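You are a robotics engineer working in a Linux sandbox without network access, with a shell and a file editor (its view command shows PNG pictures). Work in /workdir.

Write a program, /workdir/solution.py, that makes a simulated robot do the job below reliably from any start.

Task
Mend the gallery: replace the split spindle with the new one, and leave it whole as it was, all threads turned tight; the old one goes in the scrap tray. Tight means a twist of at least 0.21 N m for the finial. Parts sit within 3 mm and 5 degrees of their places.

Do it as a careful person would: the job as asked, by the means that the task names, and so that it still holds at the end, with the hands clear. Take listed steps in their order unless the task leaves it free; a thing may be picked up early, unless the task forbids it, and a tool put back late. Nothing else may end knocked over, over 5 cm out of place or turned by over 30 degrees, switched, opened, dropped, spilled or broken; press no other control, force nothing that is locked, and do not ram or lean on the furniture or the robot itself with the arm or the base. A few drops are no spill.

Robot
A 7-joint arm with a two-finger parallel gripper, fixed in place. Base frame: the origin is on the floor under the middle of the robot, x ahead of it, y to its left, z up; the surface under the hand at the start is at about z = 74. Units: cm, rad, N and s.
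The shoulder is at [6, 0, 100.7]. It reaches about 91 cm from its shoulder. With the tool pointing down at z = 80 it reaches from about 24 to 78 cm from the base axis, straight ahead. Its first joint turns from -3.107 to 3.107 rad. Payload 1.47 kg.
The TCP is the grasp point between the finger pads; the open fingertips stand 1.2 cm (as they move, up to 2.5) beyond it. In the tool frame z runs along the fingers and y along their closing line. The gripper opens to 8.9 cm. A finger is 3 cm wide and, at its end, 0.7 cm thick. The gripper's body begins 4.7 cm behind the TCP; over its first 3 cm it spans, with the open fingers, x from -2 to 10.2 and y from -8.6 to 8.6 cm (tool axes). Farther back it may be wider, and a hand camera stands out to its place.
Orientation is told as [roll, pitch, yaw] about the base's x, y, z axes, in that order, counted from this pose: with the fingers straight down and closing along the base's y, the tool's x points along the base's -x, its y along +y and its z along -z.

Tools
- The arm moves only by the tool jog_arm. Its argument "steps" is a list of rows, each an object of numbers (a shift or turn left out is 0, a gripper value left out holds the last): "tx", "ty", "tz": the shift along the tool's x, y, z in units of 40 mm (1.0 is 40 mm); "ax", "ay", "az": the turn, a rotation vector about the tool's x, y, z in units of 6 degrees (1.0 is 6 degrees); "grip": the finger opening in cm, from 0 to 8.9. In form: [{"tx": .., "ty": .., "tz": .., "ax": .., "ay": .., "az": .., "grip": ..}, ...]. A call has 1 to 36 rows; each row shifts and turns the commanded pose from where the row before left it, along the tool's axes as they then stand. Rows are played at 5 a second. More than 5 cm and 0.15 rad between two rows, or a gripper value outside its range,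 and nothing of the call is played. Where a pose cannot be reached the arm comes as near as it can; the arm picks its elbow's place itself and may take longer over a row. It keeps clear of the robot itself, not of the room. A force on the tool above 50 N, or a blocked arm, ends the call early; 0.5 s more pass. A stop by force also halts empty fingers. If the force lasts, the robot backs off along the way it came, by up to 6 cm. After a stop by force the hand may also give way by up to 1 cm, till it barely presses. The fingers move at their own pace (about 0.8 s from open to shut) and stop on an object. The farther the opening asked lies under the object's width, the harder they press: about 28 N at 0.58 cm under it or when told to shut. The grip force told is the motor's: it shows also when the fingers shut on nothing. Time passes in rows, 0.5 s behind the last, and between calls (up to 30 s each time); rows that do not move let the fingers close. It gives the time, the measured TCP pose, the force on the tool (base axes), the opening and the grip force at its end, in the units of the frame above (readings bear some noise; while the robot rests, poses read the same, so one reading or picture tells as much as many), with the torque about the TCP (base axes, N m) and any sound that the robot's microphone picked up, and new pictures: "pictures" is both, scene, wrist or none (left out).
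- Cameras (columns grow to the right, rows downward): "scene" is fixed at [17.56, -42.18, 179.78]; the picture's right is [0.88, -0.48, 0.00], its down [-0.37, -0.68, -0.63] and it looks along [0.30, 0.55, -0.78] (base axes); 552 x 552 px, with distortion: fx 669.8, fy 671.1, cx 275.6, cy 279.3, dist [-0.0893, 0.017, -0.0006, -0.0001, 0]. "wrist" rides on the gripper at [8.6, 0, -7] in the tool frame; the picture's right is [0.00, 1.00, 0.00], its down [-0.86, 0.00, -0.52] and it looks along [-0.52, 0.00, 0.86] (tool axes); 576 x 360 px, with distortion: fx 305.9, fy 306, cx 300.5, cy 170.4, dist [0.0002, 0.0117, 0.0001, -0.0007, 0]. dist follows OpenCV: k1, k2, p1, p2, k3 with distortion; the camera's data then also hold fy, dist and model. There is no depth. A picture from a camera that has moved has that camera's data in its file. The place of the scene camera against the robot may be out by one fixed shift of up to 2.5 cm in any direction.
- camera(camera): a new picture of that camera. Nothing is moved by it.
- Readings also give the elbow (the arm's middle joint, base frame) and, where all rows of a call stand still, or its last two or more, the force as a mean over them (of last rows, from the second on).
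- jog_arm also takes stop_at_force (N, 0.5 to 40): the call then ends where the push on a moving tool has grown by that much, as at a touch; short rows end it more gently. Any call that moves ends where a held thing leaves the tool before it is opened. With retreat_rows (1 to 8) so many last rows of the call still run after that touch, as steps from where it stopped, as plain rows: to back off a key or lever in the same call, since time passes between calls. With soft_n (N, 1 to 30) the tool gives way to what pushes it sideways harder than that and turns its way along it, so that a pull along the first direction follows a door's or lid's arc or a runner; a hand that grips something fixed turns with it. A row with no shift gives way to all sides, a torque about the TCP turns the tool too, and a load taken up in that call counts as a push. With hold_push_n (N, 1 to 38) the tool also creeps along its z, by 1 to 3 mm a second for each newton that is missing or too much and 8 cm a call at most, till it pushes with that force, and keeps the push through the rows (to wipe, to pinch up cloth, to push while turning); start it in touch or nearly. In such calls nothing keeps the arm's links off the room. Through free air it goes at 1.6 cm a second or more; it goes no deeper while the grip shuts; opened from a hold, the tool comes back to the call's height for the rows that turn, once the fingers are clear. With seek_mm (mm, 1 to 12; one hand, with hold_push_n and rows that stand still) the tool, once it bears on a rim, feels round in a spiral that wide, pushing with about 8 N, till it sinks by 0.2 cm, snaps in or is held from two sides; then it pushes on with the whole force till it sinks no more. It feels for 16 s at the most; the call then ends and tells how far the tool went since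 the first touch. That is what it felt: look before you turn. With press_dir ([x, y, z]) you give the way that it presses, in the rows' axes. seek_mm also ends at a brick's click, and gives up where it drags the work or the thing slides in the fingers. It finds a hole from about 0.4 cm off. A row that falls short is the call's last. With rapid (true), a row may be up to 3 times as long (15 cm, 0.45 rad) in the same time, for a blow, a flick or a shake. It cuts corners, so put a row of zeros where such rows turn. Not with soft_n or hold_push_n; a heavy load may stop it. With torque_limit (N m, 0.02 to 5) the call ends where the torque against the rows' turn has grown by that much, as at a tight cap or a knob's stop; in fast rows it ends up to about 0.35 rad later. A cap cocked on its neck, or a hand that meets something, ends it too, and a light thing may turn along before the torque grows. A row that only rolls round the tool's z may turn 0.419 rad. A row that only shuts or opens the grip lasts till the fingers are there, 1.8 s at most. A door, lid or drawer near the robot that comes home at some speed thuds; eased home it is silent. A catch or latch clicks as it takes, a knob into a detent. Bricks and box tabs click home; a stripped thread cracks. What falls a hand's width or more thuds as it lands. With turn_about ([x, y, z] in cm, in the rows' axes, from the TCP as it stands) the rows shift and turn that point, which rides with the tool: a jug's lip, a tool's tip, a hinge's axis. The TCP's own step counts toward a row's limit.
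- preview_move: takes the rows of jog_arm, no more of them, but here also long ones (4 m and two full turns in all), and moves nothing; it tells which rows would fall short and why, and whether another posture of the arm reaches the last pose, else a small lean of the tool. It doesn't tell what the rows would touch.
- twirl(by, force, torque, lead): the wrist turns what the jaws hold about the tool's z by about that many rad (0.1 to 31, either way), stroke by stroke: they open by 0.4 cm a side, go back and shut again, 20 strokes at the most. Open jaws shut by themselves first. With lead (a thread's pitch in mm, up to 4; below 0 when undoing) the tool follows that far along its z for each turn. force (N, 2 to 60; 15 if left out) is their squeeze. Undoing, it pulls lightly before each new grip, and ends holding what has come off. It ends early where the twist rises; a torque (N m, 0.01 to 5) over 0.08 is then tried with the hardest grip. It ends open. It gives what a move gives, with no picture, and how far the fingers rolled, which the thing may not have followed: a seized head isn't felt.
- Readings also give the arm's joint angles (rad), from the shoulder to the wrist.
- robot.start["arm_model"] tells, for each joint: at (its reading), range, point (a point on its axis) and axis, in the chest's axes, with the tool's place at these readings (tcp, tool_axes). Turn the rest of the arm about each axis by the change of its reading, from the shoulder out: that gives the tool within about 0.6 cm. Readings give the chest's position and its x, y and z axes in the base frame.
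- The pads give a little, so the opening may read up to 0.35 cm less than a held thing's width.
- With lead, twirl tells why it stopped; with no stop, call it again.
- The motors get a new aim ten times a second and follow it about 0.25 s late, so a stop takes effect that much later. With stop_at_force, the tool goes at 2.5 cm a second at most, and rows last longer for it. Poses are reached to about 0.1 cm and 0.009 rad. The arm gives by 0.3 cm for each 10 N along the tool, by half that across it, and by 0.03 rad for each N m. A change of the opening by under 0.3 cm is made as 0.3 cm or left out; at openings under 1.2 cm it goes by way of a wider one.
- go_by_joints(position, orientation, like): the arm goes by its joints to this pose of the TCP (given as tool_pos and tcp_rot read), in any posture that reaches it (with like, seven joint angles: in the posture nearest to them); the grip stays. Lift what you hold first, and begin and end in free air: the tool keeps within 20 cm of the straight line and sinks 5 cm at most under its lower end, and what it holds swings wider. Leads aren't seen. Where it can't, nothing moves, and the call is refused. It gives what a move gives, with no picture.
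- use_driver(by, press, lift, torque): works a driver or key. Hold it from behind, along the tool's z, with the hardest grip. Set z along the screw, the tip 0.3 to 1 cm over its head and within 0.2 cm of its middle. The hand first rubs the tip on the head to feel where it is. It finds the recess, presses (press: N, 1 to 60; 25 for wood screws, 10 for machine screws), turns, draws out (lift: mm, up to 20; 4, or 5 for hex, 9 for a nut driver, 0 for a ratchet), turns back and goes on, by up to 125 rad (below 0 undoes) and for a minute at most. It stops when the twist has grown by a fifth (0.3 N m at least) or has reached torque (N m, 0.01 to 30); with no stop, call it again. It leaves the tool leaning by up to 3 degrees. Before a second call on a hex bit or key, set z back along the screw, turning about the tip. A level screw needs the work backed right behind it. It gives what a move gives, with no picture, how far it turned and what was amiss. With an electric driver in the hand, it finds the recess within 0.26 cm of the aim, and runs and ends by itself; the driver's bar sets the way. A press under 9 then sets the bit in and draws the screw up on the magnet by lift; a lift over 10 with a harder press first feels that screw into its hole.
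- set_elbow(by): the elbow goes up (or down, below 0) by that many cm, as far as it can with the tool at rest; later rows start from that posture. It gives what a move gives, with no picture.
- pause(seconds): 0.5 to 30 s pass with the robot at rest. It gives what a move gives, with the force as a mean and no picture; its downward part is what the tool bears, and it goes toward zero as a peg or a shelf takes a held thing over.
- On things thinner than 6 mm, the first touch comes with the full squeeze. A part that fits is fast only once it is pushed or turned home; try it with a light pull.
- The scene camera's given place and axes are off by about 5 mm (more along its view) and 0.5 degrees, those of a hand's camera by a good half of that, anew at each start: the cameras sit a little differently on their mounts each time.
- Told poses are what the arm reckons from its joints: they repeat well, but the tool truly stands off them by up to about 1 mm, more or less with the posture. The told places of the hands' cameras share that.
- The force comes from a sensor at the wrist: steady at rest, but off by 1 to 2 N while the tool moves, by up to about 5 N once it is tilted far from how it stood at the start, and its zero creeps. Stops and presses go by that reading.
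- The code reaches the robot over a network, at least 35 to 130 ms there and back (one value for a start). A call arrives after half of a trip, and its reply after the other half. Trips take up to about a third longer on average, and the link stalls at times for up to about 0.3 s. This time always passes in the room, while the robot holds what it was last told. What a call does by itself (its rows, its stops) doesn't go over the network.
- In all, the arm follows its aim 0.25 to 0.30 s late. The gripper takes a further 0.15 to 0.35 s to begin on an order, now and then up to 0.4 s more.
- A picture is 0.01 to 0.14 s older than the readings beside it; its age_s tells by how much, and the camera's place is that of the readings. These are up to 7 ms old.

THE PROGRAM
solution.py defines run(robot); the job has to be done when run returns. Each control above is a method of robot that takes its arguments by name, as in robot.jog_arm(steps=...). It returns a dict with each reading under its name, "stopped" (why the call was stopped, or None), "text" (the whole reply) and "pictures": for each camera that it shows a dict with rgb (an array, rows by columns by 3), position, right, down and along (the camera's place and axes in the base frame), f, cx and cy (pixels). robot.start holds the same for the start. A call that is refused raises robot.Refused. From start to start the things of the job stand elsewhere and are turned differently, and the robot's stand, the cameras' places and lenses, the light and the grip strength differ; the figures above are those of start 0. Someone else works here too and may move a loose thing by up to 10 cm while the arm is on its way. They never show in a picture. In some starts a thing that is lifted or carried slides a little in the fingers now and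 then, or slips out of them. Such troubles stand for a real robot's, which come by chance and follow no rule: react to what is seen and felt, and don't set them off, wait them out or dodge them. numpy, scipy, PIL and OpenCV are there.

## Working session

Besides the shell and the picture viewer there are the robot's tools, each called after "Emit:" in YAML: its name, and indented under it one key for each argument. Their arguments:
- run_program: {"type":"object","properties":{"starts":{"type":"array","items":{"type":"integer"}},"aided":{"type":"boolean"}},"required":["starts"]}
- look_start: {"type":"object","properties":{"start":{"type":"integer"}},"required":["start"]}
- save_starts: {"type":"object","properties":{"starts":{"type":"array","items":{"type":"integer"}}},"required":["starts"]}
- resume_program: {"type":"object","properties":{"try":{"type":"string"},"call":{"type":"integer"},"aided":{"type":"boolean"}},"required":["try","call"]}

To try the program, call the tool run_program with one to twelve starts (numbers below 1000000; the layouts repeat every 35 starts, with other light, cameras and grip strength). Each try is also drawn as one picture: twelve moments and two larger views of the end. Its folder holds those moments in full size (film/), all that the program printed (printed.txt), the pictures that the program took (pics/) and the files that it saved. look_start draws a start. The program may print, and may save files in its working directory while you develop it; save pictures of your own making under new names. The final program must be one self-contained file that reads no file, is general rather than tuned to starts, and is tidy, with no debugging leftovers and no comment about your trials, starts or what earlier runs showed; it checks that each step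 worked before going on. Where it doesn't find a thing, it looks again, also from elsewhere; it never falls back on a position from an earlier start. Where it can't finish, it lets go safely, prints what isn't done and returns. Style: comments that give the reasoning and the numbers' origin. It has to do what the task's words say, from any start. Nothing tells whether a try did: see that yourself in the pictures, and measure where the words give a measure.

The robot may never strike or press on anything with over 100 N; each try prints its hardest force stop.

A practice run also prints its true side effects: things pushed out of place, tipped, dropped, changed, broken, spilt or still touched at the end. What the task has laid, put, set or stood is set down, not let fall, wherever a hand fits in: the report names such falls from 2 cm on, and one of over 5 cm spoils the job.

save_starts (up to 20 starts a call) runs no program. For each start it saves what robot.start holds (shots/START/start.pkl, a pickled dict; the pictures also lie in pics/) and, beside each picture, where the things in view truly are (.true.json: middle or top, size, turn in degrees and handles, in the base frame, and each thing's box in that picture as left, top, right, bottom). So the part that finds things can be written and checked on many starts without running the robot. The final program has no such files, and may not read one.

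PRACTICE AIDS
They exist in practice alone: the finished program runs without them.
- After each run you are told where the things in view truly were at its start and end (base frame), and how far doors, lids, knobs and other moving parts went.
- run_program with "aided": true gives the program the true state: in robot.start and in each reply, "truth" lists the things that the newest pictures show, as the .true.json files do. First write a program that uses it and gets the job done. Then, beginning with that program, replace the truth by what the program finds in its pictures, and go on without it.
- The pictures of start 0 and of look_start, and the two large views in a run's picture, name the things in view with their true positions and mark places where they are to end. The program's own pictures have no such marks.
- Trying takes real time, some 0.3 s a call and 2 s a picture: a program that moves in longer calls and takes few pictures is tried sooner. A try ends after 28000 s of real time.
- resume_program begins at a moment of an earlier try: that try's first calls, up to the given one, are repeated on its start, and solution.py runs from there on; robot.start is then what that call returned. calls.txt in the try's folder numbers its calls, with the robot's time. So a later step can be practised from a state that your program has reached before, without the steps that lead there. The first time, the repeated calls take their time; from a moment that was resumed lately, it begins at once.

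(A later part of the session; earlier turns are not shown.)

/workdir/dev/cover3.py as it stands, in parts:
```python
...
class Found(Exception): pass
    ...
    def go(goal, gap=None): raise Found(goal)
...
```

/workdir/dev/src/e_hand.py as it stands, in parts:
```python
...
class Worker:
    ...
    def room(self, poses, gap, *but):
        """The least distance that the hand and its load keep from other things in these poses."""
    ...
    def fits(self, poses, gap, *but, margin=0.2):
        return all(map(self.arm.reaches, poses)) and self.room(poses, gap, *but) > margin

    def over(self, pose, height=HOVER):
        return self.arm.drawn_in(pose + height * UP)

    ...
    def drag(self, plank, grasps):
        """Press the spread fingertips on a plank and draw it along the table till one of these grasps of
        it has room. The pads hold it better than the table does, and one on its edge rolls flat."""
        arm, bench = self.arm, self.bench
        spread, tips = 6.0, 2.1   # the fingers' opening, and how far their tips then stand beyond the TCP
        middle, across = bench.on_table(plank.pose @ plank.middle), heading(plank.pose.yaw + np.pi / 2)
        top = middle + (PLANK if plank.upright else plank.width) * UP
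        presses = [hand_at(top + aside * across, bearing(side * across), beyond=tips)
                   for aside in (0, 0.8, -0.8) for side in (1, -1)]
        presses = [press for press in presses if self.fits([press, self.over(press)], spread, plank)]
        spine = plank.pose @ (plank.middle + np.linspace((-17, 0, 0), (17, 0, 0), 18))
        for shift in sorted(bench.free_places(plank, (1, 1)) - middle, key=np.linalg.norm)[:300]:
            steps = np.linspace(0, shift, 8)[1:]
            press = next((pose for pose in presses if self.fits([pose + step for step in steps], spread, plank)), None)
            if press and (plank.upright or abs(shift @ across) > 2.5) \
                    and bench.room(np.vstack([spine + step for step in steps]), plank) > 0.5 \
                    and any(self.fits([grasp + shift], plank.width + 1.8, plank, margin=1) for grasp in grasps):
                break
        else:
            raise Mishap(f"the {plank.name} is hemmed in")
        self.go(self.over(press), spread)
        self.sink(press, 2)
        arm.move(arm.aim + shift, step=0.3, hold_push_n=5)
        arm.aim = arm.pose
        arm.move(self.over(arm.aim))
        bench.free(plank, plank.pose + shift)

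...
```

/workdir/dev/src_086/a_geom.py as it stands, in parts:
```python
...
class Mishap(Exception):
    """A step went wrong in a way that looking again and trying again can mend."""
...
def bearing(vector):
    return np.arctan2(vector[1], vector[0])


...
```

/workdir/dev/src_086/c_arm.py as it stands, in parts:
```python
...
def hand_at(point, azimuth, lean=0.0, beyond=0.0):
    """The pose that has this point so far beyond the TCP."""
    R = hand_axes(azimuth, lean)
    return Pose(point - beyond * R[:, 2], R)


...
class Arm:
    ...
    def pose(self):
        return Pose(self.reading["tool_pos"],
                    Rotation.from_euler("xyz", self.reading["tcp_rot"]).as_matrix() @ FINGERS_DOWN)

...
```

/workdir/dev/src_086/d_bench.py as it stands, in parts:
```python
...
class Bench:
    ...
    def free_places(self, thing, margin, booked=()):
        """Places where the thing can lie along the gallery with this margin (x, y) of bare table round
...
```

```bash
cd /workdir/dev; cat src/f_job.py
```

```text
# ---------------------------------------------------------------- the job

OVER_PLANK = 2.65     # TCP over a plank's underside: the fingertips end 0.2 above that
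TIGHT = 0.21          # N m, as the task asks
SWINGS = np.array([0, 0.4, -0.4, 0.8, -0.8, 1.2, -1.2, 1.6, -1.6, 2.1, -2.1, 2.5, -2.5])   # azimuths to try

# Offsets (along the hand's azimuth, across it) at which to try a socket, the likeliest first. One try
# covers 0.2 by 0.4 cm, and a spindle can tip in the fingers only along the azimuth.
AROUND = sorted([(0.15 * i, 0) for i in range(-7, 8)] + [(0.15 * i, y) for i in range(-2, 3) for y in (-0.3, 0.3)],
                key=lambda offset: abs(offset[0]) + 2 * abs(offset[1]))


def finial_grasp(foot, azimuth, lean):
    """The deeper the grip, the more twist it passes on; the fingertips keep 0.3 over the finial's foot."""
    return hand_at(foot + BALL * UP, azimuth, lean, TIPS + 1.5 * np.tan(lean) - (BALL - 0.3) / np.cos(lean))


class Thread:
    """The hand at work on a finial, with a count of the turns that the finial stands off its seat.
    Beyond the reach of an upright hand, a leaning one swings round the stud in shorter strokes."""

    def __init__(self, worker, finial, turns):
        self.worker, self.arm, self.seat, self.turns = worker, worker.arm, worker.bench.seat(finial), turns
        self.middle = self.arm.outward(self.seat.p)
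        self.lowest = 0   # the count below which the hand follows the thread no farther down
        for lean, half in ((0, 2.5), (20, 1.1), (24, 1.05), (28, 1.0), (32, 0.8), (36, 0.6)):
            self.lean, self.least, self.most = rad(lean), self.middle - half, self.middle + half
            if all(self.arm.reaches(self.hand(azimuth, 0) + rise * UP)
                   for azimuth in (self.least, self.middle, self.most) for rise in (0, 3.5)):
                return
        raise Stuck("a finial is out of the arm's reach")

    @property
    def azimuth(self):
        return self.middle + wrap(hand_angles(self.arm.aim)[0] - self.middle)

    def hand(self, azimuth, turns=None):
        rise = PITCH * np.clip(self.turns if turns is None else turns, self.lowest, THREAD_TURNS)
        return finial_grasp(self.seat.p + rise * UP, azimuth, self.lean)

    def swing(self, end, step=None, **options):
        """Swing the hand to this azimuth, along the thread if it grips; False if it was stopped."""
        start, step = self.azimuth, step or (0.13 if self.lean else 0.4)   # just under the limits for a row
        rate = (self.arm.opening == 0) / (2 * np.pi)
        azimuths = np.linspace(start, end, max(int(np.ceil(abs(end - start) / step)), 1) + 1)
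        poses = [self.hand(a, self.turns + rate * (a - start)) for a in azimuths]
        # Only a pure roll may be that long, so a hand that is off the thread first gets a row back to it.
        on_thread = distance(self.arm.aim.p, poses[0].p) < 0.03 and distance(self.arm.aim.R, poses[0].R) < 0.001
        free = self.arm.follow(poses[1:] if on_thread else poses, **options)
        self.turns += rate * (self.azimuth - start)
        return free

    def open_to(self, azimuth):
        self.arm.grip(FINIAL_WIDTH + 1)
        self.swing(azimuth)

    def shut(self):
        self.arm.grip(0)
        self.worker.check_grip()

    def loosen(self):
        """From a grip, undo gently till a whole stroke meets no twist. A finial that is tighter than the
        pads can hold still gives a few degrees to each stroke, most to a brisk one from a deep grip."""
        self.swing(self.most, 0.13)
        for _ in range(30):
            self.open_to(self.least)
            self.arm.settle(self.hand(self.least))
            self.shut()
            if self.swing(self.most, 0.13, torque_limit=0.15):
                return
            self.swing(self.most)
            self.turns = self.lowest = -3   # the fingertips then just skim the capping
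        self.worker.let_go()
        raise Stuck("a finial is too tight for the fingers")

    def tighten(self):
        """Turn till the pads slip, which they do at about 0.3 N m, and give the twist then measured. It
        swells and falls as they ride over the finial's twelve facets; the finial has borne the peak."""
        turns = self.turns
        for shift in (0.17, 0.34):   # a third of a facet each, for a fresh bite
            self.open_to(self.most - shift)
            self.shut()
            self.swing(self.most - 1.0, 0.1)
        self.open_to(self.most)
        zero = np.mean([self.arm.rest()[1][2] for _ in range(3)])
        self.shut()
        twists = [0, 0]   # the second highest counts, so that no single reading decides
        while sorted(twists)[-2] < 0.28 and self.azimuth > self.most - 1.1:   # two facets
            self.swing(self.azimuth - 0.025)
            twists.append(self.arm.reading["moment"][2] - zero)
        self.turns = turns - 0.4
        return sorted(twists)[-2]


class Job(Worker):
    """The steps. Each one can be begun again from whatever state a Mishap has left."""

    # -- finding the gallery

    @property
    def across(self):
        """The azimuth across the gallery, away from the robot."""
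        return self.bench.gallery.yaw + np.pi / 2

    @property
    def along(self):
        """The azimuth along the gallery, the way that is nearer to outward."""
        gallery = self.bench.gallery
        return gallery.yaw + np.pi * (gallery.R[:, 0] @ heading(self.arm.outward(gallery.p)) < 0)

    def first_views(self):
        """The start's pictures, then views from high up all round."""
        yield from (View(self.robot.start["pictures"][camera], np.zeros(6)) for camera in ("wrist", "scene"))
        for azimuth in (0, 0.6, -0.6, 1.2, -1.2):
            self.arm.move(hand_at(self.arm.shoulder * [1, 1, 0] + 48 * heading(azimuth) + 114 * UP,
                                  azimuth, LOOK_DOWN))
            yield self.picture()

    def gallery_guesses(self, view, centre, radius):
        capping = Rest((34.8, 4.0, FINIAL_SEAT), np.pi)
        for _, pose in likely_places(view, DARK_WOOD, capping, centre, radius, count=2):
            away = pose.R[:, 1] @ heading(self.arm.outward(pose.p)) > 0
            yield pose if away else pose @ Pose(R=turn(UP * np.pi))

    def find_gallery(self):
        """A part of the gallery fits anywhere along it, so only a look aimed right at it counts."""
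        bench, pieces = self.bench, self.bench.assembly()
        for first in self.first_views():
            for guess in self.gallery_guesses(first, np.array([30.0, 0, 74.0]), 90):   # the table is at about 74
                for _ in range(3):
                    view = self.look_at(guess @ (0, -5, 0), 44, guess.yaw + np.pi / 2)
                    poses = [fit([(view, pieces)], pose, ANY_HEIGHT, WOOD, reach=1.5)
                             for pose in self.gallery_guesses(view, guess.p, 35)]
                    scores = [view.agreement(pieces, pose, WOOD) or 0 for pose in poses]
                    if max(scores, default=0) < 0.5:
                        break
                    aimed, guess = guess, poses[int(np.argmax(scores))]
                    if distance(aimed.p, guess.p) < 6 and distance(aimed.R, guess.R) < 0.2:
                        bench.set_gallery(guess)
                        bench.chart(view)
                        return view
        raise Stuck("the gallery is not to be seen")

    def survey(self):
        """Measure the gallery from several sides. The same fit finds how the wrist camera really sits
        on the hand, as its error turns with the hand while the gallery stays put."""
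        bench = self.bench
        self.mount[:] = 0
        self.rise()
        self.arm.unwind()
        views = [self.find_gallery()]
        for place, span, swing, lean in (((24, -4, 0), 38, 0, 31), ((-22, -2, 0), 38, 0, 38), ((0, -1, 9), 24, 0, 31),
                                         ((6, 0, 9), 24, 90, 0), ((-6, 0, 9), 24, -90, 0)):
            views.append(self.look_at(bench.gallery @ place, span, self.across + rad(swing), rad(lean)))
        sights = [(view, bench.assembly()) for view in views]
        bench.set_gallery(fit(sights, bench.gallery, ANY_HEIGHT, WOOD, calibrate=True))
        if np.median([view.agreement(pieces, bench.gallery, WOOD) or 0 for view, pieces in sights]) < 0.75:
            raise Mishap("the gallery does not look as expected")
        # Pictures from above give the height to some 0.5 cm only, so it is felt on the capping.
        touch = hand_at(bench.gallery @ (0, 0, FINIAL_SEAT), self.along, beyond=TIPS)
        self.go(touch + 2 * UP, 0)
        height = self.sink(touch, 2, past=1.2)
        felt = self.arm.reading["stopped"]
        self.arm.move(touch + 2 * UP)
        if not felt or height > 1.2:
            raise Mishap("the gallery is not where it was seen")
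        bench.set_gallery(fit(sights, bench.gallery + height * UP, ON_TABLE, WOOD, calibrate=True))
        for thing in (bench.tray, bench.block):
            if not any([self.spot(view, thing, bench.gallery.p, 55) for view in views[:3]]):
                self.find(thing)

    # -- taking parts off

    def parking_places(self, thing):
        """Places on bare table in front of the gallery, the best first, that leave room for parts to come."""
        bench, booked = self.bench, []
        # Wished place and margin. The planks lie in two lanes with finger room between them; what
        # could roll keeps well away from the table's edge.
        wishes = {bench.rail: ((6, -10.5, 0), (1.5, 3)), bench.capping: ((6, -18, 0), (1.5, 3)),
                  bench.finials[0]: ((29, -11, 0), (4, 5.5)), bench.finials[1]: ((-17, -11, 0), (4, 5.5))}
        wishes.setdefault(thing, ((-20, -12, 0), (6, 6)))
        for other, (wish, margin) in wishes.items():
            if other is thing or other in bench.fitted:
                places = bench.free_places(other, margin, booked)
                off_wish = np.linalg.norm((bench.gallery.inv() @ places - wish) * [1, 1.5, 1], axis=1)
                # Within 60 cm of the shoulder's axis the hand can take a thing at any lean.
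                too_far = np.maximum(np.linalg.norm((places - self.arm.shoulder)[:, :2], axis=1) - 60, 0)
                places = places[np.argsort(off_wish + (1 if other in bench.planks else 4) * too_far)]
                if other is thing:
                    return places[:200]
                booked += [(other, Pose(place, bench.gallery.R)) for place in places[:1]]

    def park(self):
        """Set the held thing down: upright if it can stand and the hand can do that, else on its side
        and across the line from the robot, where the hand can lean in over either end."""
        thing, outward = self.held, self.arm.outward
        places = self.parking_places(thing)
        if thing in self.bench.planks:
            hands = (self.hand_for(place, self.along) for place in places)
        else:
            hands = (hand for place in places for hand in self.hands_to_lay(place, outward(place) + rad([90, -90])))
        if thing in self.bench.finials and abs(self.hold.R[1, 2]) < 0.1:   # not if it is held aslant
            hands = itertools.chain((self.hand_for(place, azimuth)
                                     for place in places for azimuth in outward(place) + SWINGS), hands)
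        gap = max(self.arm.gap, thing.width) + 2
        hand = next((hand for hand in hands if self.fits([hand + 0.1 * UP, self.over(hand)], gap)), None)
        if hand is None:
            raise Mishap(f"there is no room to put the {thing.name} down")
        self.go(self.over(hand))
        self.set_down(hand)

    def grasps_aslant(self, thing):
        """Grasps of a lying part by its middle from all sides, the narrowest hold and least lean first.
        Leaning adds reach, but beyond 58 degrees the box at the hand's back comes close to the table."""
        middle = thing.pose @ thing.middle
        ways = [heading(azimuth) for azimuth in self.arm.outward(middle) + 0.6 * SWINGS]
        return sorted((grasp for short in (0, 0.6, -0.6) for way in ways   # a pad covers 1 cm either way
                       for grasp in self.grasps_lying(middle - short * way, -way, range(2, 59, 8))),
                      key=thing.width_for)

    def pick_up(self, thing, grasps, height):
        """Take a finial or a spindle. Where it has rolled too far off or against something for these
        grasps, it is first taken any way round and laid down in front of the gallery."""
        try:
            self.take(thing, grasps)
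        except NoRoom:
            if thing.upright:
                raise
            self.take(thing, lambda: self.grasps_aslant(thing))
            self.lift(1.5)
            self.park()
            self.take(thing, grasps)
        self.lift(height)

    def unscrew(self, finial):
        """Ends with the finial in the fingers, clear of its stud."""
        thread = Thread(self, finial, 0.0)
        self.take(finial, lambda: [thread.hand(thread.least)])
        thread.loosen()
        while thread.turns < 2 * THREAD_TURNS:
            thread.open_to(thread.least)
            thread.shut()
            thread.swing(thread.most)
            if thread.turns > THREAD_TURNS + 0.2 and self.lift(1.8, force=5):
                return
        self.let_go()
        raise Mishap("a finial does not come off its stud")

    def pick_up_plank(self, plank):
        """A plank balances only when held by its middle. Where the fingers have no room there, as close
        to the gallery, or where it stands on its edge, it is first drawn clear."""
        def grasps():
            point = plank.pose @ plank.middle + (OVER_PLANK - PLANK / 2) * UP
            azimuths = sorted(plank.pose.yaw + rad([0, 180]), key=lambda azimuth: abs(wrap(azimuth - self.along)))
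            return [hand_at(point, azimuth) for azimuth in azimuths]

        def take():
            self.take(plank, lambda: grasps() if plank.upright else [])

        try:
            take()
        except NoRoom:
            if plank in self.bench.fitted:
                raise
            self.drag(plank, grasps())
            take()
        self.lift(STUD_TOP + 0.8 - self.bench.seats[plank].p[2] if plank in self.bench.fitted else 1.5)

    def remove(self, thing):
        if thing in self.bench.fitted:
            (self.pick_up_plank if thing in self.bench.planks else self.unscrew)(thing)
            self.park()
        else:
            self.find(thing)

    # -- spindles

    def pick_out_split(self):
        """The split spindle is the weathered, grey one."""
        bench = self.bench
        view = self.look_at(bench.gallery @ (0, -1, 5), 26, self.across, rad(15))
        axis = [[(0, 0, z) for z in np.linspace(3, 7, 12)]]
        greys = [view.at(view.mask(GREY), spindle.pose @ axis).mean() for spindle in bench.spindles]
        if max(greys) < 0.4:
            raise Mishap("no spindle looks split")
        split = bench.split = bench.spindles[int(np.argmax(greys))]
        split.name, split.colour, split.width, split.rests = "split spindle", GREY, 1.56, bench.spare.rests
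        bench.seats[bench.spare] = bench.seats[split]

    def pick_up_spindle(self, spindle, leans, leans_lying):
        def grasps():
            collar = spindle.pose @ (0, 0, COLLAR)
            if not spindle.upright:
                return self.grasps_lying(collar, spindle.pose.R[:, 2], leans_lying)
            azimuths = self.arm.outward(collar) + SWINGS[:5] if spindle.holder else [self.across]
            return (hand_at(collar, azimuth, rad(lean)) for lean in leans for azimuth in azimuths)

        self.pick_up(spindle, grasps, 2.6)   # its foot stands 1.6 deep

    def scrapped(self):
        """Find the tray, and tell whether the split spindle lies in it. That covers some 9 cm2."""
        view = self.find(self.bench.tray)
        x, y = np.mgrid[-5:5:0.25, -7:7:0.25]
        grey = view.at(view.mask(GREY), self.bench.tray.pose @ np.dstack([x, y, np.full(x.shape, 1.2)]))
        return not self.held and grey.sum() * 0.25 ** 2 > 3

    def scrap(self):
        bench, tray = self.bench, self.bench.tray
        if not bench.split:
            self.pick_out_split()
        if not self.scrapped() or bench.split in bench.fitted:
            if not self.held:   # taken leaning back, it can be laid nearly flat
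                self.pick_up_spindle(bench.split, (-14, -7, 0, 10, 20), (5, -5, 30, -30, 46))
            hands = self.hands_to_lay(tray.pose @ (0, 0, TRAY_FLOOR), tray.pose.yaw + rad([90, -90, 0, 180]))
            hand = next((hand for hand in hands
                         if self.fits([hand + 0.4 * UP, self.over(hand)], 3.2, bench.split)), None)
            if hand is None:
                raise Mishap("the hand cannot get into the scrap tray")
            self.go(self.over(hand))
            if not self.stays(tray):
                raise Mishap("the scrap tray is not where it was")
            self.set_down(hand)
            if not self.scrapped():
                raise Mishap("the split spindle does not lie in the scrap tray")
        bench.split.pose = None

    def sound(self, rim, force):
        """The pose at which the held thing meets the rim of its seat, put right for a slide in the
        fingers: the height is felt 0.8 cm to the side, where it cannot go in. That also levels a plank."""
        aside = rim + 0.8 * rim.R[:, 1]
        self.go(self.over(aside, 2.5))
        slid = self.sink(aside, force, past=1.5)
        felt = self.arm.reading["stopped"]
        self.arm.move(aside + (slid + 0.4 if felt else 3) * UP, step=0.5)
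        if not felt:
            raise Mishap(f"the {self.held.name} does not meet its seat")
        return rim + slid * UP

    def work_in(self, rim, path, force, depth):
        """From over the rim follow the path, given as shifts from it. If the held thing has then entered,
        it has been drawn to its true place and goes straight down. Gives its height over the seat."""
        self.arm.settle(rim + 0.4 * UP)
        self.arm.follow([rim + shift for shift in path], stop_at_force=force)
        self.check_grip()
        x, y, z = self.arm.pose.p - rim.p
        return self.sink(rim + (x, y, -depth), 6) if z < path[-1][2] / 2 else depth + z

    def fit_spare(self):
        """The socket takes the spindle only from 0.1 cm off, so it comes down swaying from side to side.
        Swaying along the azimuth as well would tip it in the fingers."""
        arm, spare, depth = self.arm, self.bench.spare, BASE_TOP - SPINDLE_SEAT
        self.pick_up_spindle(spare, range(0, 60, 3), (-38, -32, 5, -5))
        hands = (self.hand_for(self.bench.seat(spare).p, azimuth) for azimuth in self.across + SWINGS[:7] / 2)
        hand = next((hand for hand in hands if self.fits([hand, hand + 3 * UP], 3.2, spare)), None)
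        if hand is None:
            raise Mishap("the new spindle has to be gripped another way")
        rim, azimuth = self.sound(hand + depth * UP, 3), hand_angles(hand)[0]
        sway = [0.17 * np.sin(angle) * rim.R[:, 1] + (0.05 - 0.025 * angle) * UP
                for angle in rad(np.arange(1, 33) * 45)] + [-0.7 * UP]
        for x, y in AROUND:
            place = rim + x * heading(azimuth) + y * rim.R[:, 1]
            height = self.work_in(place, sway, 7, depth)
            if height < depth - 0.5:
                self.let_go()
                if height > 0.2:   # it was askew in the fingers; now it stands, and can be taken straight
                    raise Mishap("the new spindle jams in its socket")
                return
            arm.move(place + 0.4 * UP, step=0.5)
        self.lift(2.5)
        raise Mishap("the new spindle does not go into its socket")

    # -- putting parts on

    def put_on(self, plank):
        """The holes take the studs only from 0.1 cm off, so the plank is stirred in small circles as it
        comes down on them. That finds both from 0.3 cm off, before one end can sink alone."""
        arm, bench = self.arm, self.bench
        depth = STUD_TOP - bench.seats[plank].p[2]
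        circles = [0.17 * heading(angle) - 0.02 * angle * UP for angle in rad(np.arange(1, 31) * 36)] + [-0.6 * UP]
        self.pick_up_plank(plank)
        for offset in (0, 0.4, -0.4):
            rim = self.sound(self.hand_for(bench.seat(plank) @ (offset, 0, depth), self.along), 6)
            if self.work_in(rim, circles, 14, depth) < 0.3:
                return self.let_go()
            self.lift(rim.p[2] + 2.5 - arm.aim.p[2])
        raise Mishap(f"the {plank.name} does not go onto the studs")

    def screw_on(self, finial):
        arm, thread = self.arm, Thread(self, finial, THREAD_TURNS)
        depth = STUD_TOP - FINIAL_SEAT - THREAD_TURNS * PITCH   # how far it slips on before the thread begins

        def grasps():
            if not finial.upright:
                return self.grasps_lying(finial.pose @ (0, 0, BALL), finial.pose.R[:, 2], (52, 46, -35, -28, 5, -5))
            return (finial_grasp(finial.pose.p, azimuth, lean) for lean in (thread.lean, *rad([0, 20, 35, 50]))
                    for azimuth in arm.outward(finial.pose.p) + SWINGS)

        if finial in self.bench.fitted:   # only from the thread's start can the turns be counted
            self.unscrew(finial)
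        else:
            self.pick_up(finial, grasps, 1.5)
        if abs(self.held_lean() - thread.lean) > 0.1:
            raise Mishap("the finial has to be gripped another way")
        for offset in (0, 0.6, -0.6):   # the seek finds the stud from 0.4 cm off
            top = thread.seat.p + (STUD_TOP - FINIAL_SEAT) * UP + offset * heading(thread.most)
            rim = self.sound(self.hand_for(top, thread.most), 3)
            arm.settle(rim + 0.4 * UP)
            if self.sink(rim + -depth * UP, 3) > depth / 2:
                arm.seek()
            if arm.pose.p[2] < rim.p[2] - depth / 2:
                break
            self.lift(rim.p[2] + 2.5 - arm.aim.p[2])
        else:
            raise Mishap("the finial does not go onto its stud")
        self.bench.leave(finial, thread.seat)
        arm.grip(FINIAL_WIDTH + 1.8)   # that lets it stand straight on the stud
        arm.settle(thread.hand(thread.most))
        while thread.turns > -3:
            thread.open_to(thread.most)
            thread.shut()
            free = thread.swing(thread.least, torque_limit=0.15)
            if thread.turns < (-0.05 if free else 0.3) and thread.tighten() > TIGHT + 0.02:   # the reading's noise
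                return self.let_go()
        self.let_go()
        raise Mishap("the finial does not get tight")

    def inspect(self):
        """A last look from the front, which also leaves the hand well clear."""
        bench = self.bench
        self.rise()
        self.arm.unwind()   # the camera's told place errs with the posture, so keep to that of the survey
        view = self.look_at(bench.gallery @ (0, 0, 6), 32, self.across, rad(55))
        if (view.agreement(CAPPING, bench.capping.pose, WOOD, bench.known(bench.capping)) or 0) < 0.7:
            raise Mishap("the capping is not seen in its place")
        # The tray or the block may stand behind a finial, so its colour tells; that holds on two thirds of it.
        for finial in bench.finials:
            top = view.cover([finial]) & ~view.cover([bench.capping])
            if (view.mask(DARK_WOOD) & top).sum() <= top.sum() / 3:
                raise Mishap("a finial is not seen in its place")

    # -- the whole

    def attempt(self, step, *things):
        """Do a step; after a Mishap put down what is held, look again and begin the step anew."""
        for count in range(7):
            try:
                if self.held in self.bench.fitted:
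                    self.let_go()
                if self.held and (self.held is not self.bench.split or count > 3):
                    self.park()
                if count > 1 and not self.held:
                    self.review()
                return step(*things)
            except (Mishap, self.robot.Refused) as mishap:
                reason = str(mishap)
                print(f"Mishap: {reason}.")
                if isinstance(mishap, NotSeen):
                    for thing in things:   # it may have fallen onto its studs; the next grip there will tell
                        self.bench.leave(thing, self.bench.seat(thing))
        raise Stuck(reason)

    def withdraw(self):
        """Put down what is held, for want of a better place right below, and rise."""
        with contextlib.suppress(Mishap, self.robot.Refused):
            if self.held:
                self.park()
        with contextlib.suppress(Mishap, self.robot.Refused):
            if self.held:
                self.sink(Pose(self.bench.on_table(self.arm.aim.p), self.arm.aim.R), 3)
                self.let_go()
        self.rise()

    def do(self):
        bench = self.bench
        steps = [("find the gallery", self.survey),
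                 *[(f"take off the {name}", self.remove, thing) for name, thing in (
                     ("first finial", bench.finials[0]), ("second finial", bench.finials[1]),
                     ("capping", bench.capping), ("top rail", bench.rail))],
                 ("put the split spindle in the scrap tray", self.scrap),
                 ("fit the new spindle", self.fit_spare),
                 ("put on the top rail", self.put_on, bench.rail),
                 ("put on the capping", self.put_on, bench.capping),
                 ("screw on the first finial", self.screw_on, bench.finials[0]),
                 ("screw on the second finial", self.screw_on, bench.finials[1]),
                 ("see the gallery whole", self.inspect)]
        for index, (name, step, *things) in enumerate(steps):
            try:
                self.attempt(step, *things)
            except Stuck as reason:
                self.withdraw()
                # A split spindle that is out but not in the tray is no reason to leave the gallery in pieces.
                goes_on = step == self.scrap and bench.split and bench.split not in bench.fitted
                undone = [name] if goes_on else [later[0] for later in steps[index:]]
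                print(f"Not done, as {reason}: {'; '.join(undone)}.")
                if not goes_on:
                    return


def run(robot):
    Job(robot).do()
```

```bash
cd /workdir/dev; cat src/b_vision.py; cat cover.py; cat t_res.py t_drop.py debug.py
```

```text
# ---------------------------------------------------------------- sight

class View:
    """One picture, undistorted and sorted by colour. mount is the camera's shift and turn against
    its told pose; the wrist camera's views share one, which the gallery's fit fills in."""

    def __init__(self, picture, mount):
        self.K = np.array([[picture["f"], 0, picture["cx"]],
                           [0, picture.get("fy", picture["f"]), picture["cy"]], [0, 0, 1.0]])
        rgb = cv2.undistort(np.asarray(picture["rgb"], np.float32), self.K,
                            np.array(picture.get("dist", [0] * 5), float))
        axes = np.column_stack([picture["right"], picture["down"], picture["along"]])
        self.told, self.mount = Pose(picture["position"], turn(turn_of(axes))), mount
        logs = np.log(cv2.GaussianBlur(rgb, (0, 0), 0.8) + 4)
        red, blue, light = logs[..., 0] - logs[..., 1], logs[..., 2] - logs[..., 1], logs[..., 1]
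        green = (red < -0.08) & (blue < -0.03) & (light > 3.6)
        table = [np.median(x[green]) for x in (red, blue, light)] if green.any() else (-0.2, -0.23, 4.7)
        self.red, self.blue, self.light = red - table[0], blue - table[1], light - table[2]
        self.table = (self.red < 0.12) & (abs(self.blue) < 0.2) & (self.light > -1.4)
        # Zero on the table, lit or shaded, and linear in the pixels: its slope marks an edge fairly.
        self.excess = rgb[..., 0] - np.exp(table[0]) * rgb[..., 1]

    @property
    def camera(self):
        return self.told @ Pose(self.mount[:3], turn(self.mount[3:]))

    def project(self, points):
        """Pixels of points in the base frame, and the points in the camera's frame."""
        seen = self.camera.inv() @ points
        return (seen @ self.K.T)[..., :2] / np.maximum(seen[..., 2:], 1e-3), seen

    def mask(self, colour):
        # The fingers are as grey as the split spindle, but much darker.
        floor = -0.9 if colour == GREY else -9
        return (self.red > colour[0]) & (self.blue > colour[1]) & (self.blue < colour[2]) & (self.light > floor)

    def at(self, image, points):
        """The image's values where these points (rows by columns by 3) show; 0 outside it."""
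        return sample(image, self.project(points)[0])

    def hulls(self, pieces, pose):
        """For each piece in front of the camera, its outline's corners: points, pixels and depths."""
        for piece in pieces:
            points = pose @ piece
            pixels, seen = self.project(points)
            if seen[:, 2].min() > 1:
                corners = cv2.convexHull(pixels.astype(np.float32), returnPoints=False)[:, 0]
                yield points[corners], pixels[corners], seen[corners, 2]

    def cover(self, things, grow=0):
        """The pixels that these things fill."""
        image = np.zeros(self.red.shape, np.uint8)
        for thing in things:
            for _, pixels, _ in self.hulls(thing.pieces, thing.pose):
                fill(image, pixels)
        return cv2.dilate(image, np.ones((2 * grow + 1,) * 2, np.uint8)) > 0

    def outline(self, pieces, pose):
        """Points every 3 pixels along a shape's outline, with their outward directions in the picture."""
        image = np.zeros(self.red.shape, np.uint8)
        found, normals = [np.zeros((0, 3))], [np.zeros((0, 2))]
        for points, pixels, depth in self.hulls(pieces, pose):
            fill(image, pixels)
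            sides = np.roll(pixels, -1, 0) - pixels
            lengths = np.linalg.norm(sides, axis=1) + 1e-9
            run = np.r_[0, np.cumsum(lengths)]
            stations = np.arange(1.5, run[-1], 3.0)
            a = np.searchsorted(run, stations) - 1
            b = (a + 1) % len(points)
            share = (stations - run[a]) / lengths[a]
            share = share / depth[b] / ((1 - share) / depth[a] + share / depth[b])   # undo the perspective
            found.append(points[a] + share[:, None] * (points[b] - points[a]))
            normals.append(sides[a, ::-1] * [1, -1] / lengths[a, None])
        points, normals = np.vstack(found), np.vstack(normals)
        pixels = self.project(points)[0]
        keep = np.all((pixels > 8) & (pixels < np.array(image.shape[::-1]) - 9), axis=1)
        points, normals, pixels = points[keep], normals[keep], pixels[keep]
        keep = across(image, pixels, normals, [1.8, 3.5]).max(1) < 0.3   # not inside another piece
        return points[keep], normals[keep]

    def edges(self, pixels, normals, reach, colour):
        """How far out along each normal the colour gives way to the table, and whether it does."""
        steps = np.arange(-reach - 3, reach + 3.1, 0.5)
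        inside, outside, excess = (across(image, pixels, normals, steps)
                                   for image in (self.mask(colour), self.table, self.excess))
        middles = steps[6:-6]
        strength = np.maximum(excess[:, 4:-8] - excess[:, 8:-4], 0) * np.exp(-0.5 * (middles / reach) ** 2)
        strength *= (inside[:, 1:-11] > 0.5) & (outside[:, 11:-1] > 0.5)
        best = strength.argmax(1)
        window = np.take_along_axis(excess, best[:, None] + np.arange(1, 12), 1)
        slope = np.maximum(window[:, :-2] - window[:, 2:], 0) ** 2 + 1e-9
        return middles[best] + slope @ np.arange(-2, 2.1, 0.5) / slope.sum(1), strength.max(1) > 0

    def agreement(self, pieces, pose, colour, others=()):
        """The share of a shape's outline that the picture bears out, among the part that it can
        judge; None where that is too little, as when the shape is hidden or out of view."""
        points, normals = self.outline(pieces, pose)
        pixels = self.project(points)[0]
        offset, found = self.edges(pixels, normals, 4, colour)
        good = found & (abs(offset) < 2)   # a side in deep shade can pass for table
        empty = across(self.table, pixels, normals, [-3])[:, 0] > 0.5
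        spilt = across(self.mask(colour) & ~self.cover(others, 3), pixels, normals, [3])[:, 0] > 0.5
        judged = good | empty | spilt | found
        return good.sum() / judged.sum() if judged.sum() > max(12, 0.3 * len(points)) else None


def fill(image, corners):
    cv2.fillConvexPoly(image, np.round(corners * 8).astype(np.int32), 1, shift=3)


def sample(image, pixels):
    if not pixels.size:
        return np.zeros(pixels.shape[:2])
    pixels = np.clip(pixels, -9, 9999).astype(np.float32)
    return cv2.remap(image.astype(np.float32), pixels[..., 0], pixels[..., 1], cv2.INTER_LINEAR)


def across(image, pixels, normals, steps):
    return sample(image, pixels[:, None] + normals[:, None] * np.array(steps, float)[:, None])


# Freedoms of a fit: rows of (shift, turn) in the base frame, each as long as it is likely to be off.
ON_TABLE = np.diag([1, 1, 0, 0, 0, 0.2])[[0, 1, 5]]
ANY_HEIGHT = np.diag([1, 1, 1, 0, 0, 0.2])[[0, 1, 2, 5]]
MOUNT_DOUBT = np.array([0.3] * 3 + [rad(0.3)] * 3)   # as the robot's description gives it


def fit(sights, pose, freedoms, colour, reach=0.8, calibrate=False):
    """Move a pose till the outline lies on the edges in all (view, pieces) pairs: Gauss-Newton with
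    a search band that narrows from reach (cm). With calibrate, the views' mount is fitted too."""
    mount = sights[0][0].mount
    n = len(freedoms)
    gone = np.zeros(n)
    for band in reach * np.array([1, 1, 0.6, 0.4, 0.2, 0, 0]):
        # An edge point counts as good to 2 pixels only, as its neighbours err along with it.
        lhs, rhs = 4 * np.eye(n + 6), -4 * np.r_[gone, mount / MOUNT_DOUBT * calibrate]
        for view, pieces in sights:
            points, normals = view.outline(pieces, pose)
            if not len(points):
                continue
            pixels, seen = view.project(points)
            width = int(np.clip(band * view.K[0, 0] / np.median(seen[:, 2]), 3, 30))
            offset, found = view.edges(pixels, normals, width, colour)
            pull = np.column_stack([normals * np.diag(view.K)[:2],
                                    -np.sum(normals * (pixels - view.K[:2, 2]), 1)]) / seen[:, 2:]
            outer = pull @ view.camera.R.T
            slopes = np.hstack([np.hstack([outer, np.cross(points - pose.p, outer)]) @ freedoms.T,
                                -np.hstack([pull, np.cross(seen, pull)]) * MOUNT_DOUBT * calibrate])
            weight = found / (1 + (4 * offset / width) ** 2)
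            lhs += slopes.T @ (slopes * weight[:, None])
            rhs += slopes.T @ (offset * weight)
        step = np.linalg.solve(lhs, rhs)
        gone += step[:n]
        twist = step[:n] @ freedoms
        pose = Pose(pose.p + twist[:3], turn(twist[3:]) @ pose.R)
        mount += step[n:] * MOUNT_DOUBT
    return pose


def likely_places(view, colour, rest, centre, radius, others=(), count=3):
    """The poses within radius of centre (on the table) where the picture best shows the rest's patch
    in this colour with bare table round it, as (score, pose); 2 is a perfect score."""
    length, width, height = rest.patch
    cell = 0.5 if length > 5 and width > 2.5 else 0.25
    line = np.arange(-radius, radius, cell)
    grid = np.dstack([*np.meshgrid(line, line), np.full((len(line),) * 2, height)]) + centre
    image = view.at((view.mask(colour).astype(float) - view.table) * ~view.cover(others, 2), grid)
    half = int((np.hypot(length, width) / 2 + 2) / cell)
    x, y = np.mgrid[-half:half + 1, -half:half + 1][::-1] * cell
    yaws = np.arange(0, rest.period, min(1.2 / length, 0.2))
    scores = []
    for yaw in yaws:
        out = np.maximum(abs(x * np.cos(yaw) + y * np.sin(yaw)) - length / 2,
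                         abs(y * np.cos(yaw) - x * np.sin(yaw)) - width / 2)
        patch, ring = out < 0, (out > 0.5) & (out < 1.7)
        scores.append(cv2.filter2D(image, -1, patch / patch.sum() - ring / ring.sum(),
                                   borderType=cv2.BORDER_CONSTANT))
    best, which = np.max(scores, 0), np.argmax(scores, 0)
    places = []
    for _ in range(count):
        cell_at = np.unravel_index(best.argmax(), best.shape)
        if best[cell_at] < 0.6:
            break
        flips = (0, np.pi) if rest.period > np.pi else (0,)   # a patch does not tell head from foot
        places += [(best[cell_at], Pose(grid[cell_at] - height * UP, turn(UP * (yaws[which[cell_at]] + flip)))
                    @ rest.pose) for flip in flips]
        best[np.linalg.norm(grid - grid[cell_at], axis=2) < max(width, length / 2)] = 0
    return places
import sys, glob, pickle, importlib.util, collections, types
import numpy as np
spec = importlib.util.spec_from_file_location('sol', sys.argv[1] if len(sys.argv) > 1 else '/workdir/solution.py'); S = importlib.util.module_from_spec(spec); spec.loader.exec_module(S)
globals().update({k: v for k, v in vars(S).items() if not k.startswith('__')})
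def layouts():
    out = {}
    for d in sorted(glob.glob('/workdir/runs/0[2-4]*_start*')):
        s = int(d.split('start')[-1])
        fs = sorted(glob.glob(d + '/v*.pkl'))
        if fs and 'survey' in fs[0] and len(fs) > 12: out[s % 35] = fs
    return out
def job_for(k, fs):
    start = pickle.load(open(f'/workdir/shots/{k}/start.pkl', 'rb'))
    j = Job(types.SimpleNamespace(start=start)); b = j.bench
    ds = [pickle.load(open(f, 'rb')) for f in fs]
    sv = [d for d in ds if 'survey' in d['tag']]; d = ds[len(sv)]
    P = dict((n, p) for n, p in d['things'] if p)
    b.set_gallery(Pose(*P['base'])); b.tray.pose = Pose(*P['scrap tray']); b.block.pose = Pose(*P['spindle block'])
    for v in sv: b.chart(View(v['pic'], d['mount'].copy()))
    return j
if __name__ == '__main__':
    L = layouts(); print(sorted(L))
    for k in sorted(L):
        j = job_for(k, L[k]); b = j.bench
        r = lambda p: round(float(np.hypot(*p[:2])))
        print(k, 'finials', [r(f.pose.p) for f in b.finials], 'block', r(b.block.pose.p), np.round(b.gallery.inv() @ b.block.pose.p)[:2], 'card cells', int((b.to_card < 0).sum()), end=' | ')

_do = Job.do
def _resume(self):
    self.arm.grip(4.5); self.arm.move(self.over(self.arm.aim, 10))
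    self.robot.start['pictures'] = {c: self.robot.rb.camera(camera=c)['pictures'][c] for c in ('wrist', 'scene')}
    _do(self)
Job.do = _resume
_shut = Thread.shut
def _shut2(self):
    _shut(self); _log('BITE', round(self.turns, 2), _truth_held(self.worker), show=self.lowest < 0)
Thread.shut = _shut2

_START = int(_os.getcwd().split('start')[-1])
_ASLANT = []
_aslant = Job.grasps_aslant
def _aslant2(self, thing):
    _ASLANT.append(1); return _aslant(self, thing)
Job.grasps_aslant = _aslant2
def _drop_test(self):
    b, arm = self.bench, self.arm
    self.survey()
    rng = np.random.default_rng(_START)
    if _START // 1000 % 2 == 0:
        t = b.finials[1]; self.unscrew(t); centre = b.gallery @ (-18, 5, 0)
        def grasps():
            if not t.upright: return self.grasps_lying(t.pose @ (0, 0, BALL), t.pose.R[:, 2], (52, 46, -35, -28, 5, -5))
            return (finial_grasp(t.pose.p, a, lean) for lean in rad([20, 0, 35, 50]) for a in arm.outward(t.pose.p) + SWINGS)
        get = lambda t: self.pick_up(t, grasps, 1.5)
    else:
        t = b.spare; get = lambda t: self.pick_up_spindle(t, range(0, 60, 3), (-38, -32, 5, -5)); get(t); centre = b.on_table(b.block.pose.p)
    for k in range(6):
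        for _ in range(500):
            p = b.on_table(centre + rng.normal(0, 7, 3)); hand = hand_at(p + 6 * UP, arm.outward(p) + rng.uniform(-0.9, 0.9), rad(rng.uniform(25, 50)), beyond=1.5)
            if b.room(np.array([p + UP]), t) > 3 and self.fits([hand, self.over(hand)], 4.5, margin=1): break
        self.go(hand); self.robot.jog_arm(steps=[{'grip': arm.gap + 1.5}], pictures='none'); arm.opening = arm.gap + 1.5
        self.held = None; b.free(t, arm.pose @ self.hold); arm.move(self.over(arm.aim, 6)); _ASLANT.clear(); n = self.robot.n
        try:
            self.find(t); m = t.pose @ t.middle; where = (np.round(b.gallery.inv() @ m)[:2].tolist(), 'r', round(np.hypot(*m[:2])), 'upright' if t.upright else round(np.degrees(wrap(bearing(t.pose.R[:, 2]) - arm.outward(m)))))
        except Mishap: where = None
        try:
            self.attempt(lambda: get(t)); print('T', t.name, where, 'aslant' if _ASLANT else 'square', 'OK', n, self.robot.n)
        except Stuck as e:
            print('T', t.name, where, 'STUCK', e, n); break
    self.withdraw()
def _resume97(self):
    b = self.bench
    self.robot.start['pictures'] = {c: self.robot.rb.camera(camera=c)['pictures'][c] for c in ('wrist', 'scene')}
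    self.survey(); t = b.finials[1]; b.spare.holder = None; b.spare.pose = None; b.free(t, b.seat(t))
    self.attempt(self.screw_on, t); self.attempt(self.inspect); print('finished', bool(_ASLANT))
if _START // 1000 in (210, 211): Job.do = _drop_test
if _START == 97: Job.do = _resume97


# ================= development logging only =================
import pickle, traceback, time as _time
np.set_printoptions(precision=2, suppress=True, linewidth=200)
_LOG = open('log.txt', 'w')
def _log(*a, show=False):
    s = ' '.join(f'{x:.3f}' if isinstance(x, float) else str(x) for x in a)
    _LOG.write(s + '\n'); _LOG.flush()
    if show: print(s)
class _Spy:
    def __init__(s, robot):
        s.rb = robot; s.start = robot.start; s.Refused = robot.Refused; s.job = None; s.n = 0; s.k = 0
        s.truth = robot.start.get('truth', []); s.t = 0; s.last = None; s.seen = {}
    def __getattr__(s, name):
        f = getattr(s.rb, name)
        def call(**k):
            r = f(**k); s.n += 1; s.truth = r.get('truth', []); j = s.job
            if 't' in r:
                s.t = r['t']
                extra = [l[:200] for l in r['text'].split('\n') if l.split(':')[0] not in ('t','tool_pos','tcp_rot','ft_force','moment','finger_gap','grip_force','joint angles','elbow','chest position','chest axes','pictures','mean force') and not l.startswith('joints allow')]
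                _log(f'  #{s.n}', name, len(k.get('steps', [])), {a: b for a, b in k.items() if a not in ('steps', 'pictures', 'position', 'orientation', 'like')} or '', r['t'], r['tool_pos'], 'F', r['ft_force'], 'M', r['moment'], 'gap', r['finger_gap'], r['grip_force'], 'q', np.round(r['joint angles'], 1).tolist(), extra or '')
                extra = [e for e in extra if 'stops so far' not in e]
                if extra and not any('changed by as much' in e or 'torque grew' in e or 'it sank' in e for e in extra): _log('TEXT', s.n, r['t'], extra, show=True)
                s.watch(Pose(r['tool_pos'], Rotation.from_euler('xyz', r['tcp_rot']).as_matrix() @ FINGERS_DOWN))
            if name == 'camera':
                tag = '_'.join(x.name for x in traceback.extract_stack()[:-1] if x.name not in ('run', 'do', 'picture', 'call', 'wrapped', '<module>', 'look_at', '<lambda>', 'main', 'attempt', '_run_module_as_main', '_run_code', 'run_path', '_run_module_code'))[-40:]
                pickle.dump(dict(tag=tag, n=s.n, pic=r['pictures'][k['camera']], truth=s.truth, mount=j.mount.copy(), tool=(j.arm.pose.p, j.arm.pose.R), gap=j.arm.gap,
                                 held=j.held and j.held.name, hold=j.held and (j.hold.p, j.hold.R), things=[(t.name, t.pose and (t.pose.p, t.pose.R)) for t in j.bench.things]), open(f'v{s.k:03d}_{tag}.pkl', 'wb'))
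                _log(f'  #{s.n} picture v{s.k:03d}_{tag}'); s.k += 1
                s.watch(j.arm.pose)
            return r
        return call
    def near(s, name, p):
        names = {'new spindle': 'spindle'}
        c = [t for t in s.truth if t['name'] == names.get(name, name) and 'centre' in t]
        return min(c, key=lambda t: distance(t['centre'], p)) if c else None
    def watch(s, tool):
        j = s.job
        if j.held:
            mid = np.vstack(j.held.pieces); mid = (mid.min(0) + mid.max(0)) / 2
            t = s.near(j.held.name, tool @ (j.hold @ mid))
            if t:
                e = tool.inv() @ t['centre'] - j.hold @ mid; tilt = np.degrees(np.arccos(np.clip((tool @ j.hold).R[2, 2], -1, 1)))
                now = np.r_[e, (t['tilt'] - tilt) / 12]
                if s.last is None or abs(now - s.last).max() > 0.2:
                    _log('HAND', s.n, s.t, j.held.name, 'off', e, 'tilt', t['tilt'], round(tilt), show=False); s.last = now
        else: s.last = None
        for t in s.truth:
            if t['name'] in ('spindle block', 'scrap tray') and 'centre' in t:
                old = s.seen.get(t['name'])
                if old and distance(old, t['centre']) > 0.4: _log('MOVED', s.n, s.t, t['name'], old, t['centre'], t['yaw'], show=True)
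                s.seen[t['name']] = t['centre']
def _wrap(cls, name, after=None):
    f = getattr(cls, name)
    def wrapped(self, *a, **k):
        _log('>', name, *[x.name for x in a if isinstance(x, Thing)], self.robot.n, self.robot.t)
        r = f(self, *a, **k)
        if after: after(self, r, *a, **k)
        return r
    setattr(cls, name, wrapped)
def _spotted(self, ok, view, thing, *a, **k):
    if not ok: return _log('SPOT', thing.name, 'not seen')
    mid = np.vstack(thing.pieces); mid = thing.pose @ ((mid.min(0) + mid.max(0)) / 2); t = self.robot.near(thing.name, mid)
    e = mid - t['centre'] if t else np.zeros(3)
    _log('SPOT', thing.name, mid, 'err', e if t else None, 'yaw', round(np.degrees(thing.pose.yaw), 1), t and (t['yaw'], t['tilt']), 'agree', view.agreement(thing.pieces, thing.pose, thing.colour, self.bench.known(thing)), show=False)
def _truth_held(j):
    t = j.held and j.robot.near(j.held.name, j.arm.pose.p)
    return t and (t['centre'], t['yaw'], t['tilt'])
def _surveyed(self, r):
    g = self.bench.gallery
    _log('GALLERY', g.p, round(np.degrees(g.yaw), 2), 'mount', self.mount[:3], np.degrees(self.mount[3:]))
def _minit(self, text):
    Exception.__init__(self, text); spy = _SPY[0]; j = spy.job
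    _log('MISHAP', spy.n, spy.t, text, j.arm.pose.p)
    _log('TRUTH', [(t['name'], t['centre'], t['yaw'], t['tilt']) for t in spy.truth if t['name'] in ('finial', 'capping', 'top rail', 'spindle', 'split spindle') and 'centre' in t])
Mishap.__init__ = _minit
_SPY = []
_wrap(Worker, 'spot', _spotted)
_wrap(Worker, 'sink', lambda self, r, *a, **k: _log('SINK', float(r), _truth_held(self)))
_wrap(Job, 'sound', lambda self, r, rim, force: _log('SOUND', float(r.p[2] - rim.p[2])))
_wrap(Job, 'survey', _surveyed)
_wrap(Job, 'work_in', lambda self, r, *a: _log('WORKIN', float(r), _truth_held(self)))
_wrap(Worker, 'drag', lambda self, r, *a: _log('DRAG', self.arm.pose.p, a[0].pose.p))
_unwind = Arm.unwind
def _unwind2(self):
    _log('UNWIND', self.robot.job.held and self.robot.job.held.name); _unwind(self)
Arm.unwind = _unwind2
# simulated slips: start // 1000 picks (thing, how many carries of it before, cm carried level)
import os as _os
_PLANS = {1: ('finial', 0, 7), 2: ('split spindle', 0, 9), 3: ('new spindle', 0, 4), 4: ('capping', 0, 3), 5: ('top rail', 1, 7),
          6: ('finial', 2, 5), 7: ('finial', 1, 2.5), 8: ('capping', 1, 14), 9: ('new spindle', 0, 15), 10: ('top rail', 0, 5), 11: ('split spindle', 0, 3)}
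try: _PLAN = _PLANS.get(int(_os.getcwd().split('start')[-1]) // 1000 - 100)
except ValueError: _PLAN = None
_CARRIES = [0]
_follow = Arm.follow
def _follow2(self, poses, grip=None, **k):
    j = self.robot.job
    if _PLAN and j.held and j.held.name == _PLAN[0] and traceback.extract_stack()[-2].name == 'go' and distance(poses[-1].p[:2], self.aim.p[:2]) > 6:
        _CARRIES[0] += 1
        if _CARRIES[0] == _PLAN[1] + 1:
            n = next((i for i, p in enumerate(poses) if distance(p.p[:2], self.aim.p[:2]) >= _PLAN[2]), len(poses) - 1)
            _follow(self, poses[:n + 1])
            self.robot.jog_arm(steps=[{'grip': j.held.width + 1.0}], pictures='none')
            self.reading = self.robot.jog_arm(steps=[{'grip': 0}], pictures='none')
            _log('DROP', j.held.name, self.pose.p, show=True)
            return False
    return _follow(self, poses, grip, **k)
Arm.follow = _follow2
_wrap(Job, 'scrapped', lambda self, r: _log('SCRAPPED', r))
_wrap(Worker, 'take', lambda self, r, *a: _log('GRIPPED', self.held.name, round(np.degrees(self.held_lean())), _truth_held(self)))
_seek = Arm.seek
def _seek2(self):
    p, t = self.pose.p, self.reading['t']; r = _seek(self); _log('SEEK', 'sank' in (self.reading['stopped'] or ''), self.pose.p - p, round(self.reading['t'] - t), _truth_held(self.robot.job)); return r
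Arm.seek = _seek2
_tighten = Thread.tighten
def _tighten2(self):
    turns = self.turns; y0 = _truth_held(self.worker); r = _tighten(self); y1 = _truth_held(self.worker)
    _log('TWIST', float(r), float(turns), y0 and y0[1], y1 and y1[1]); return r
Thread.tighten = _tighten2
for _n in ('unscrew', 'park', 'remove', 'scrap', 'fit_spare', 'put_on', 'screw_on', 'inspect'): _wrap(Job, _n)
for _n in ('find', 'let_go', 'lift', 'review'): _wrap(Worker, _n)
_init = Worker.__init__
def _init2(self, robot):
    _init(self, robot); robot.job = self
Worker.__init__ = _init2
_run = run
def run(robot):
    spy = _Spy(robot); _SPY.append(spy); import os; _log('CWD', os.getcwd())
    try: _run(spy)
    except Exception as e:
        _log(traceback.format_exc()); print('FAILED', spy.n, spy.t, repr(e), [x.name for x in traceback.extract_tb(e.__traceback__)][-5:])
        try: spy.camera(camera='wrist'); spy.camera(camera='scene')
        except Exception: pass
    _log('cpu', round(_time.process_time()))
```

```bash
cd /workdir/dev; python3 - <<'E'
p='src/e_hand.py'; s=open(p).read()
old=s[s.index("        presses = [hand_at(top + aside * across"):s.index("        self.go(self.over(press), spread)")]
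new='''        # Two pads that far apart keep it from turning, so a press off its middle serves as well.
        presses = [hand_at(top + ahead * plank.pose.R[:, 0] + aside * across, bearing(side * across), beyond=tips)
                   for ahead in (0, 4, -4, 8, -8) for aside in (0, 0.8, -0.8) for side in (1, -1)]
        presses = [press for press in presses if self.fits([press, self.over(press)], spread, plank)]
        spine = plank.pose @ (plank.middle + np.linspace((-17, 0, 0), (17, 0, 0), 18))

        def draws():
            for shift in sorted(bench.free_places(plank, (1, 1)) - middle, key=np.linalg.norm)[:300]:
                steps = np.linspace(0, shift, 8)[1:]
                if (plank.upright or abs(shift @ across) > 2.5) \\
                        and bench.room(np.vstack([spine + step for step in steps]), plank) > 0.5 \\
                        and any(self.fits([grasp + shift], plank.width + 1.8, plank, margin=1) for grasp in grasps):
                    yield from ((press, shift) for press in presses
                                if self.fits([press + step for step in steps], spread, plank))

        press, shift = next(draws(), (None, None))
        if press is None:
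            raise Mishap(f"the {plank.name} is hemmed in")
'''
s=s.replace(old,new); open(p,'w').write(s)
E
./build.sh; time python3 cover3.py
```

```text
1469 /workdir/solution.py
new spindle 384 {'direct': 359, 'FAIL': 25} max time 0.0
    (2, 'FAIL', [-31.5, 6.9], -8, 94, np.float64(8.6), 0.0)
    (2, 'FAIL', [-26.6, 12.2], 0, 94, np.float64(7.6), 0.0)
    (2, 'FAIL', [-27.5, 10.4], 8, 93, np.float64(6.7), 0.0)
    (5, 'FAIL', [-29.2, 8.2], 0, 93, np.float64(6.6), 0.0)
    (5, 'FAIL', [-25.9, 10.8], -19, 93, np.float64(6.1), 0.0)
    (5, 'FAIL', [-32.4, 3.5], 0, 92, np.float64(9.2), 0.0)
    (5, 'FAIL', [-31.0, 5.5], 12, 92, np.float64(7.1), 0.0)
    (5, 'FAIL', [-27.6, 8.7], 18, 92, np.float64(5.5), 0.0)
    (7, 'FAIL', [-37.2, 3.5], -8, 96, np.float64(12.6), 0.0)
    (7, 'FAIL', [-31.0, 7.2], 0, 94, np.float64(7.5), 0.0)
    (7, 'FAIL', [-35.9, 1.3], 0, 94, np.float64(11.1), 0.0)
    (9, 'FAIL', [-29.1, 12.9], -1, 93, np.float64(3.0), 0.0)
    (9, 'FAIL', [-29.3, 11.4], 7, 92, np.float64(4.0), 0.0)
    (11, 'FAIL', [-29.6, 17.0], 0, 92, np.float64(7.8), 0.0)
top rail 960 {'drag': 472, 'direct': 488} max time 0.3
capping 640 {'direct': 615, 'drag': 23, 'FAIL': 2} max time 0.7
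    (32, 'FAIL', [14.8, -19.9], 7, 29, np.float64(2.8), 0.6)
    (32, 'FAIL', [11.1, -24.9], 2, 25, np.float64(8.9), 0.7)
finial 640 {'direct': 633, 'FAIL': 7} max time 0.4
    (5, 'FAIL', [22.9, -3.8], 0, 56, np.float64(0.4), 0.4)
    (6, 'FAIL', [28.1, -5.5], 0, 48, np.float64(0.6), 0.4)
    (6, 'FAIL', [29.0, -5.6], 0, 48, np.float64(0.6), 0.4)
    (6, 'FAIL', [31.5, -5.3], 11, 48, np.float64(0.4), 0.4)
    (12, 'FAIL', [28.0, -5.6], 0, 58, np.float64(0.7), 0.4)
    (20, 'FAIL', [28.8, -5.4], 0, 58, np.float64(0.5), 0.4)
    (21, 'FAIL', [-20.0, -4.3], -9, 70, np.float64(0.7), 0.4)
real	0m59.717s
user	1m53.064s
sys	0m0.958s
```

```bash
cd /workdir; sed -n 215,232p runs/086_start157/calls.txt | cut -c1-200; cat runs/086_start157/printed.txt | head -20
```

```text
215 430.9 s camera
216 435.2 s jog_arm
217 436.4 s jog_arm
218 436.4 s camera
219 437.3 s jog_arm
220 438.5 s jog_arm
221 439.3 s jog_arm
222 440.4 s jog_arm
223 441.2 s jog_arm
224 443.1 s jog_arm
225 444.2 s jog_arm
226 448.4 s jog_arm
227 449.6 s jog_arm
228 449.7 s camera
229 451.6 s jog_arm
230 452.8 s jog_arm
231 452.8 s camera
232 453.9 s jog_arm
Mishap: the fingers met something over the top rail.
Mishap: the top rail is hemmed in.
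Mishap: the top rail is hemmed in.
Mishap: the top rail is hemmed in.
Mishap: the top rail is hemmed in.
Mishap: the top rail is hemmed in.
Mishap: the top rail is hemmed in.
Not done, as the top rail is hemmed in: put on the top rail; put on the capping; screw on the first finial; screw on the second finial; see the gallery whole.
```

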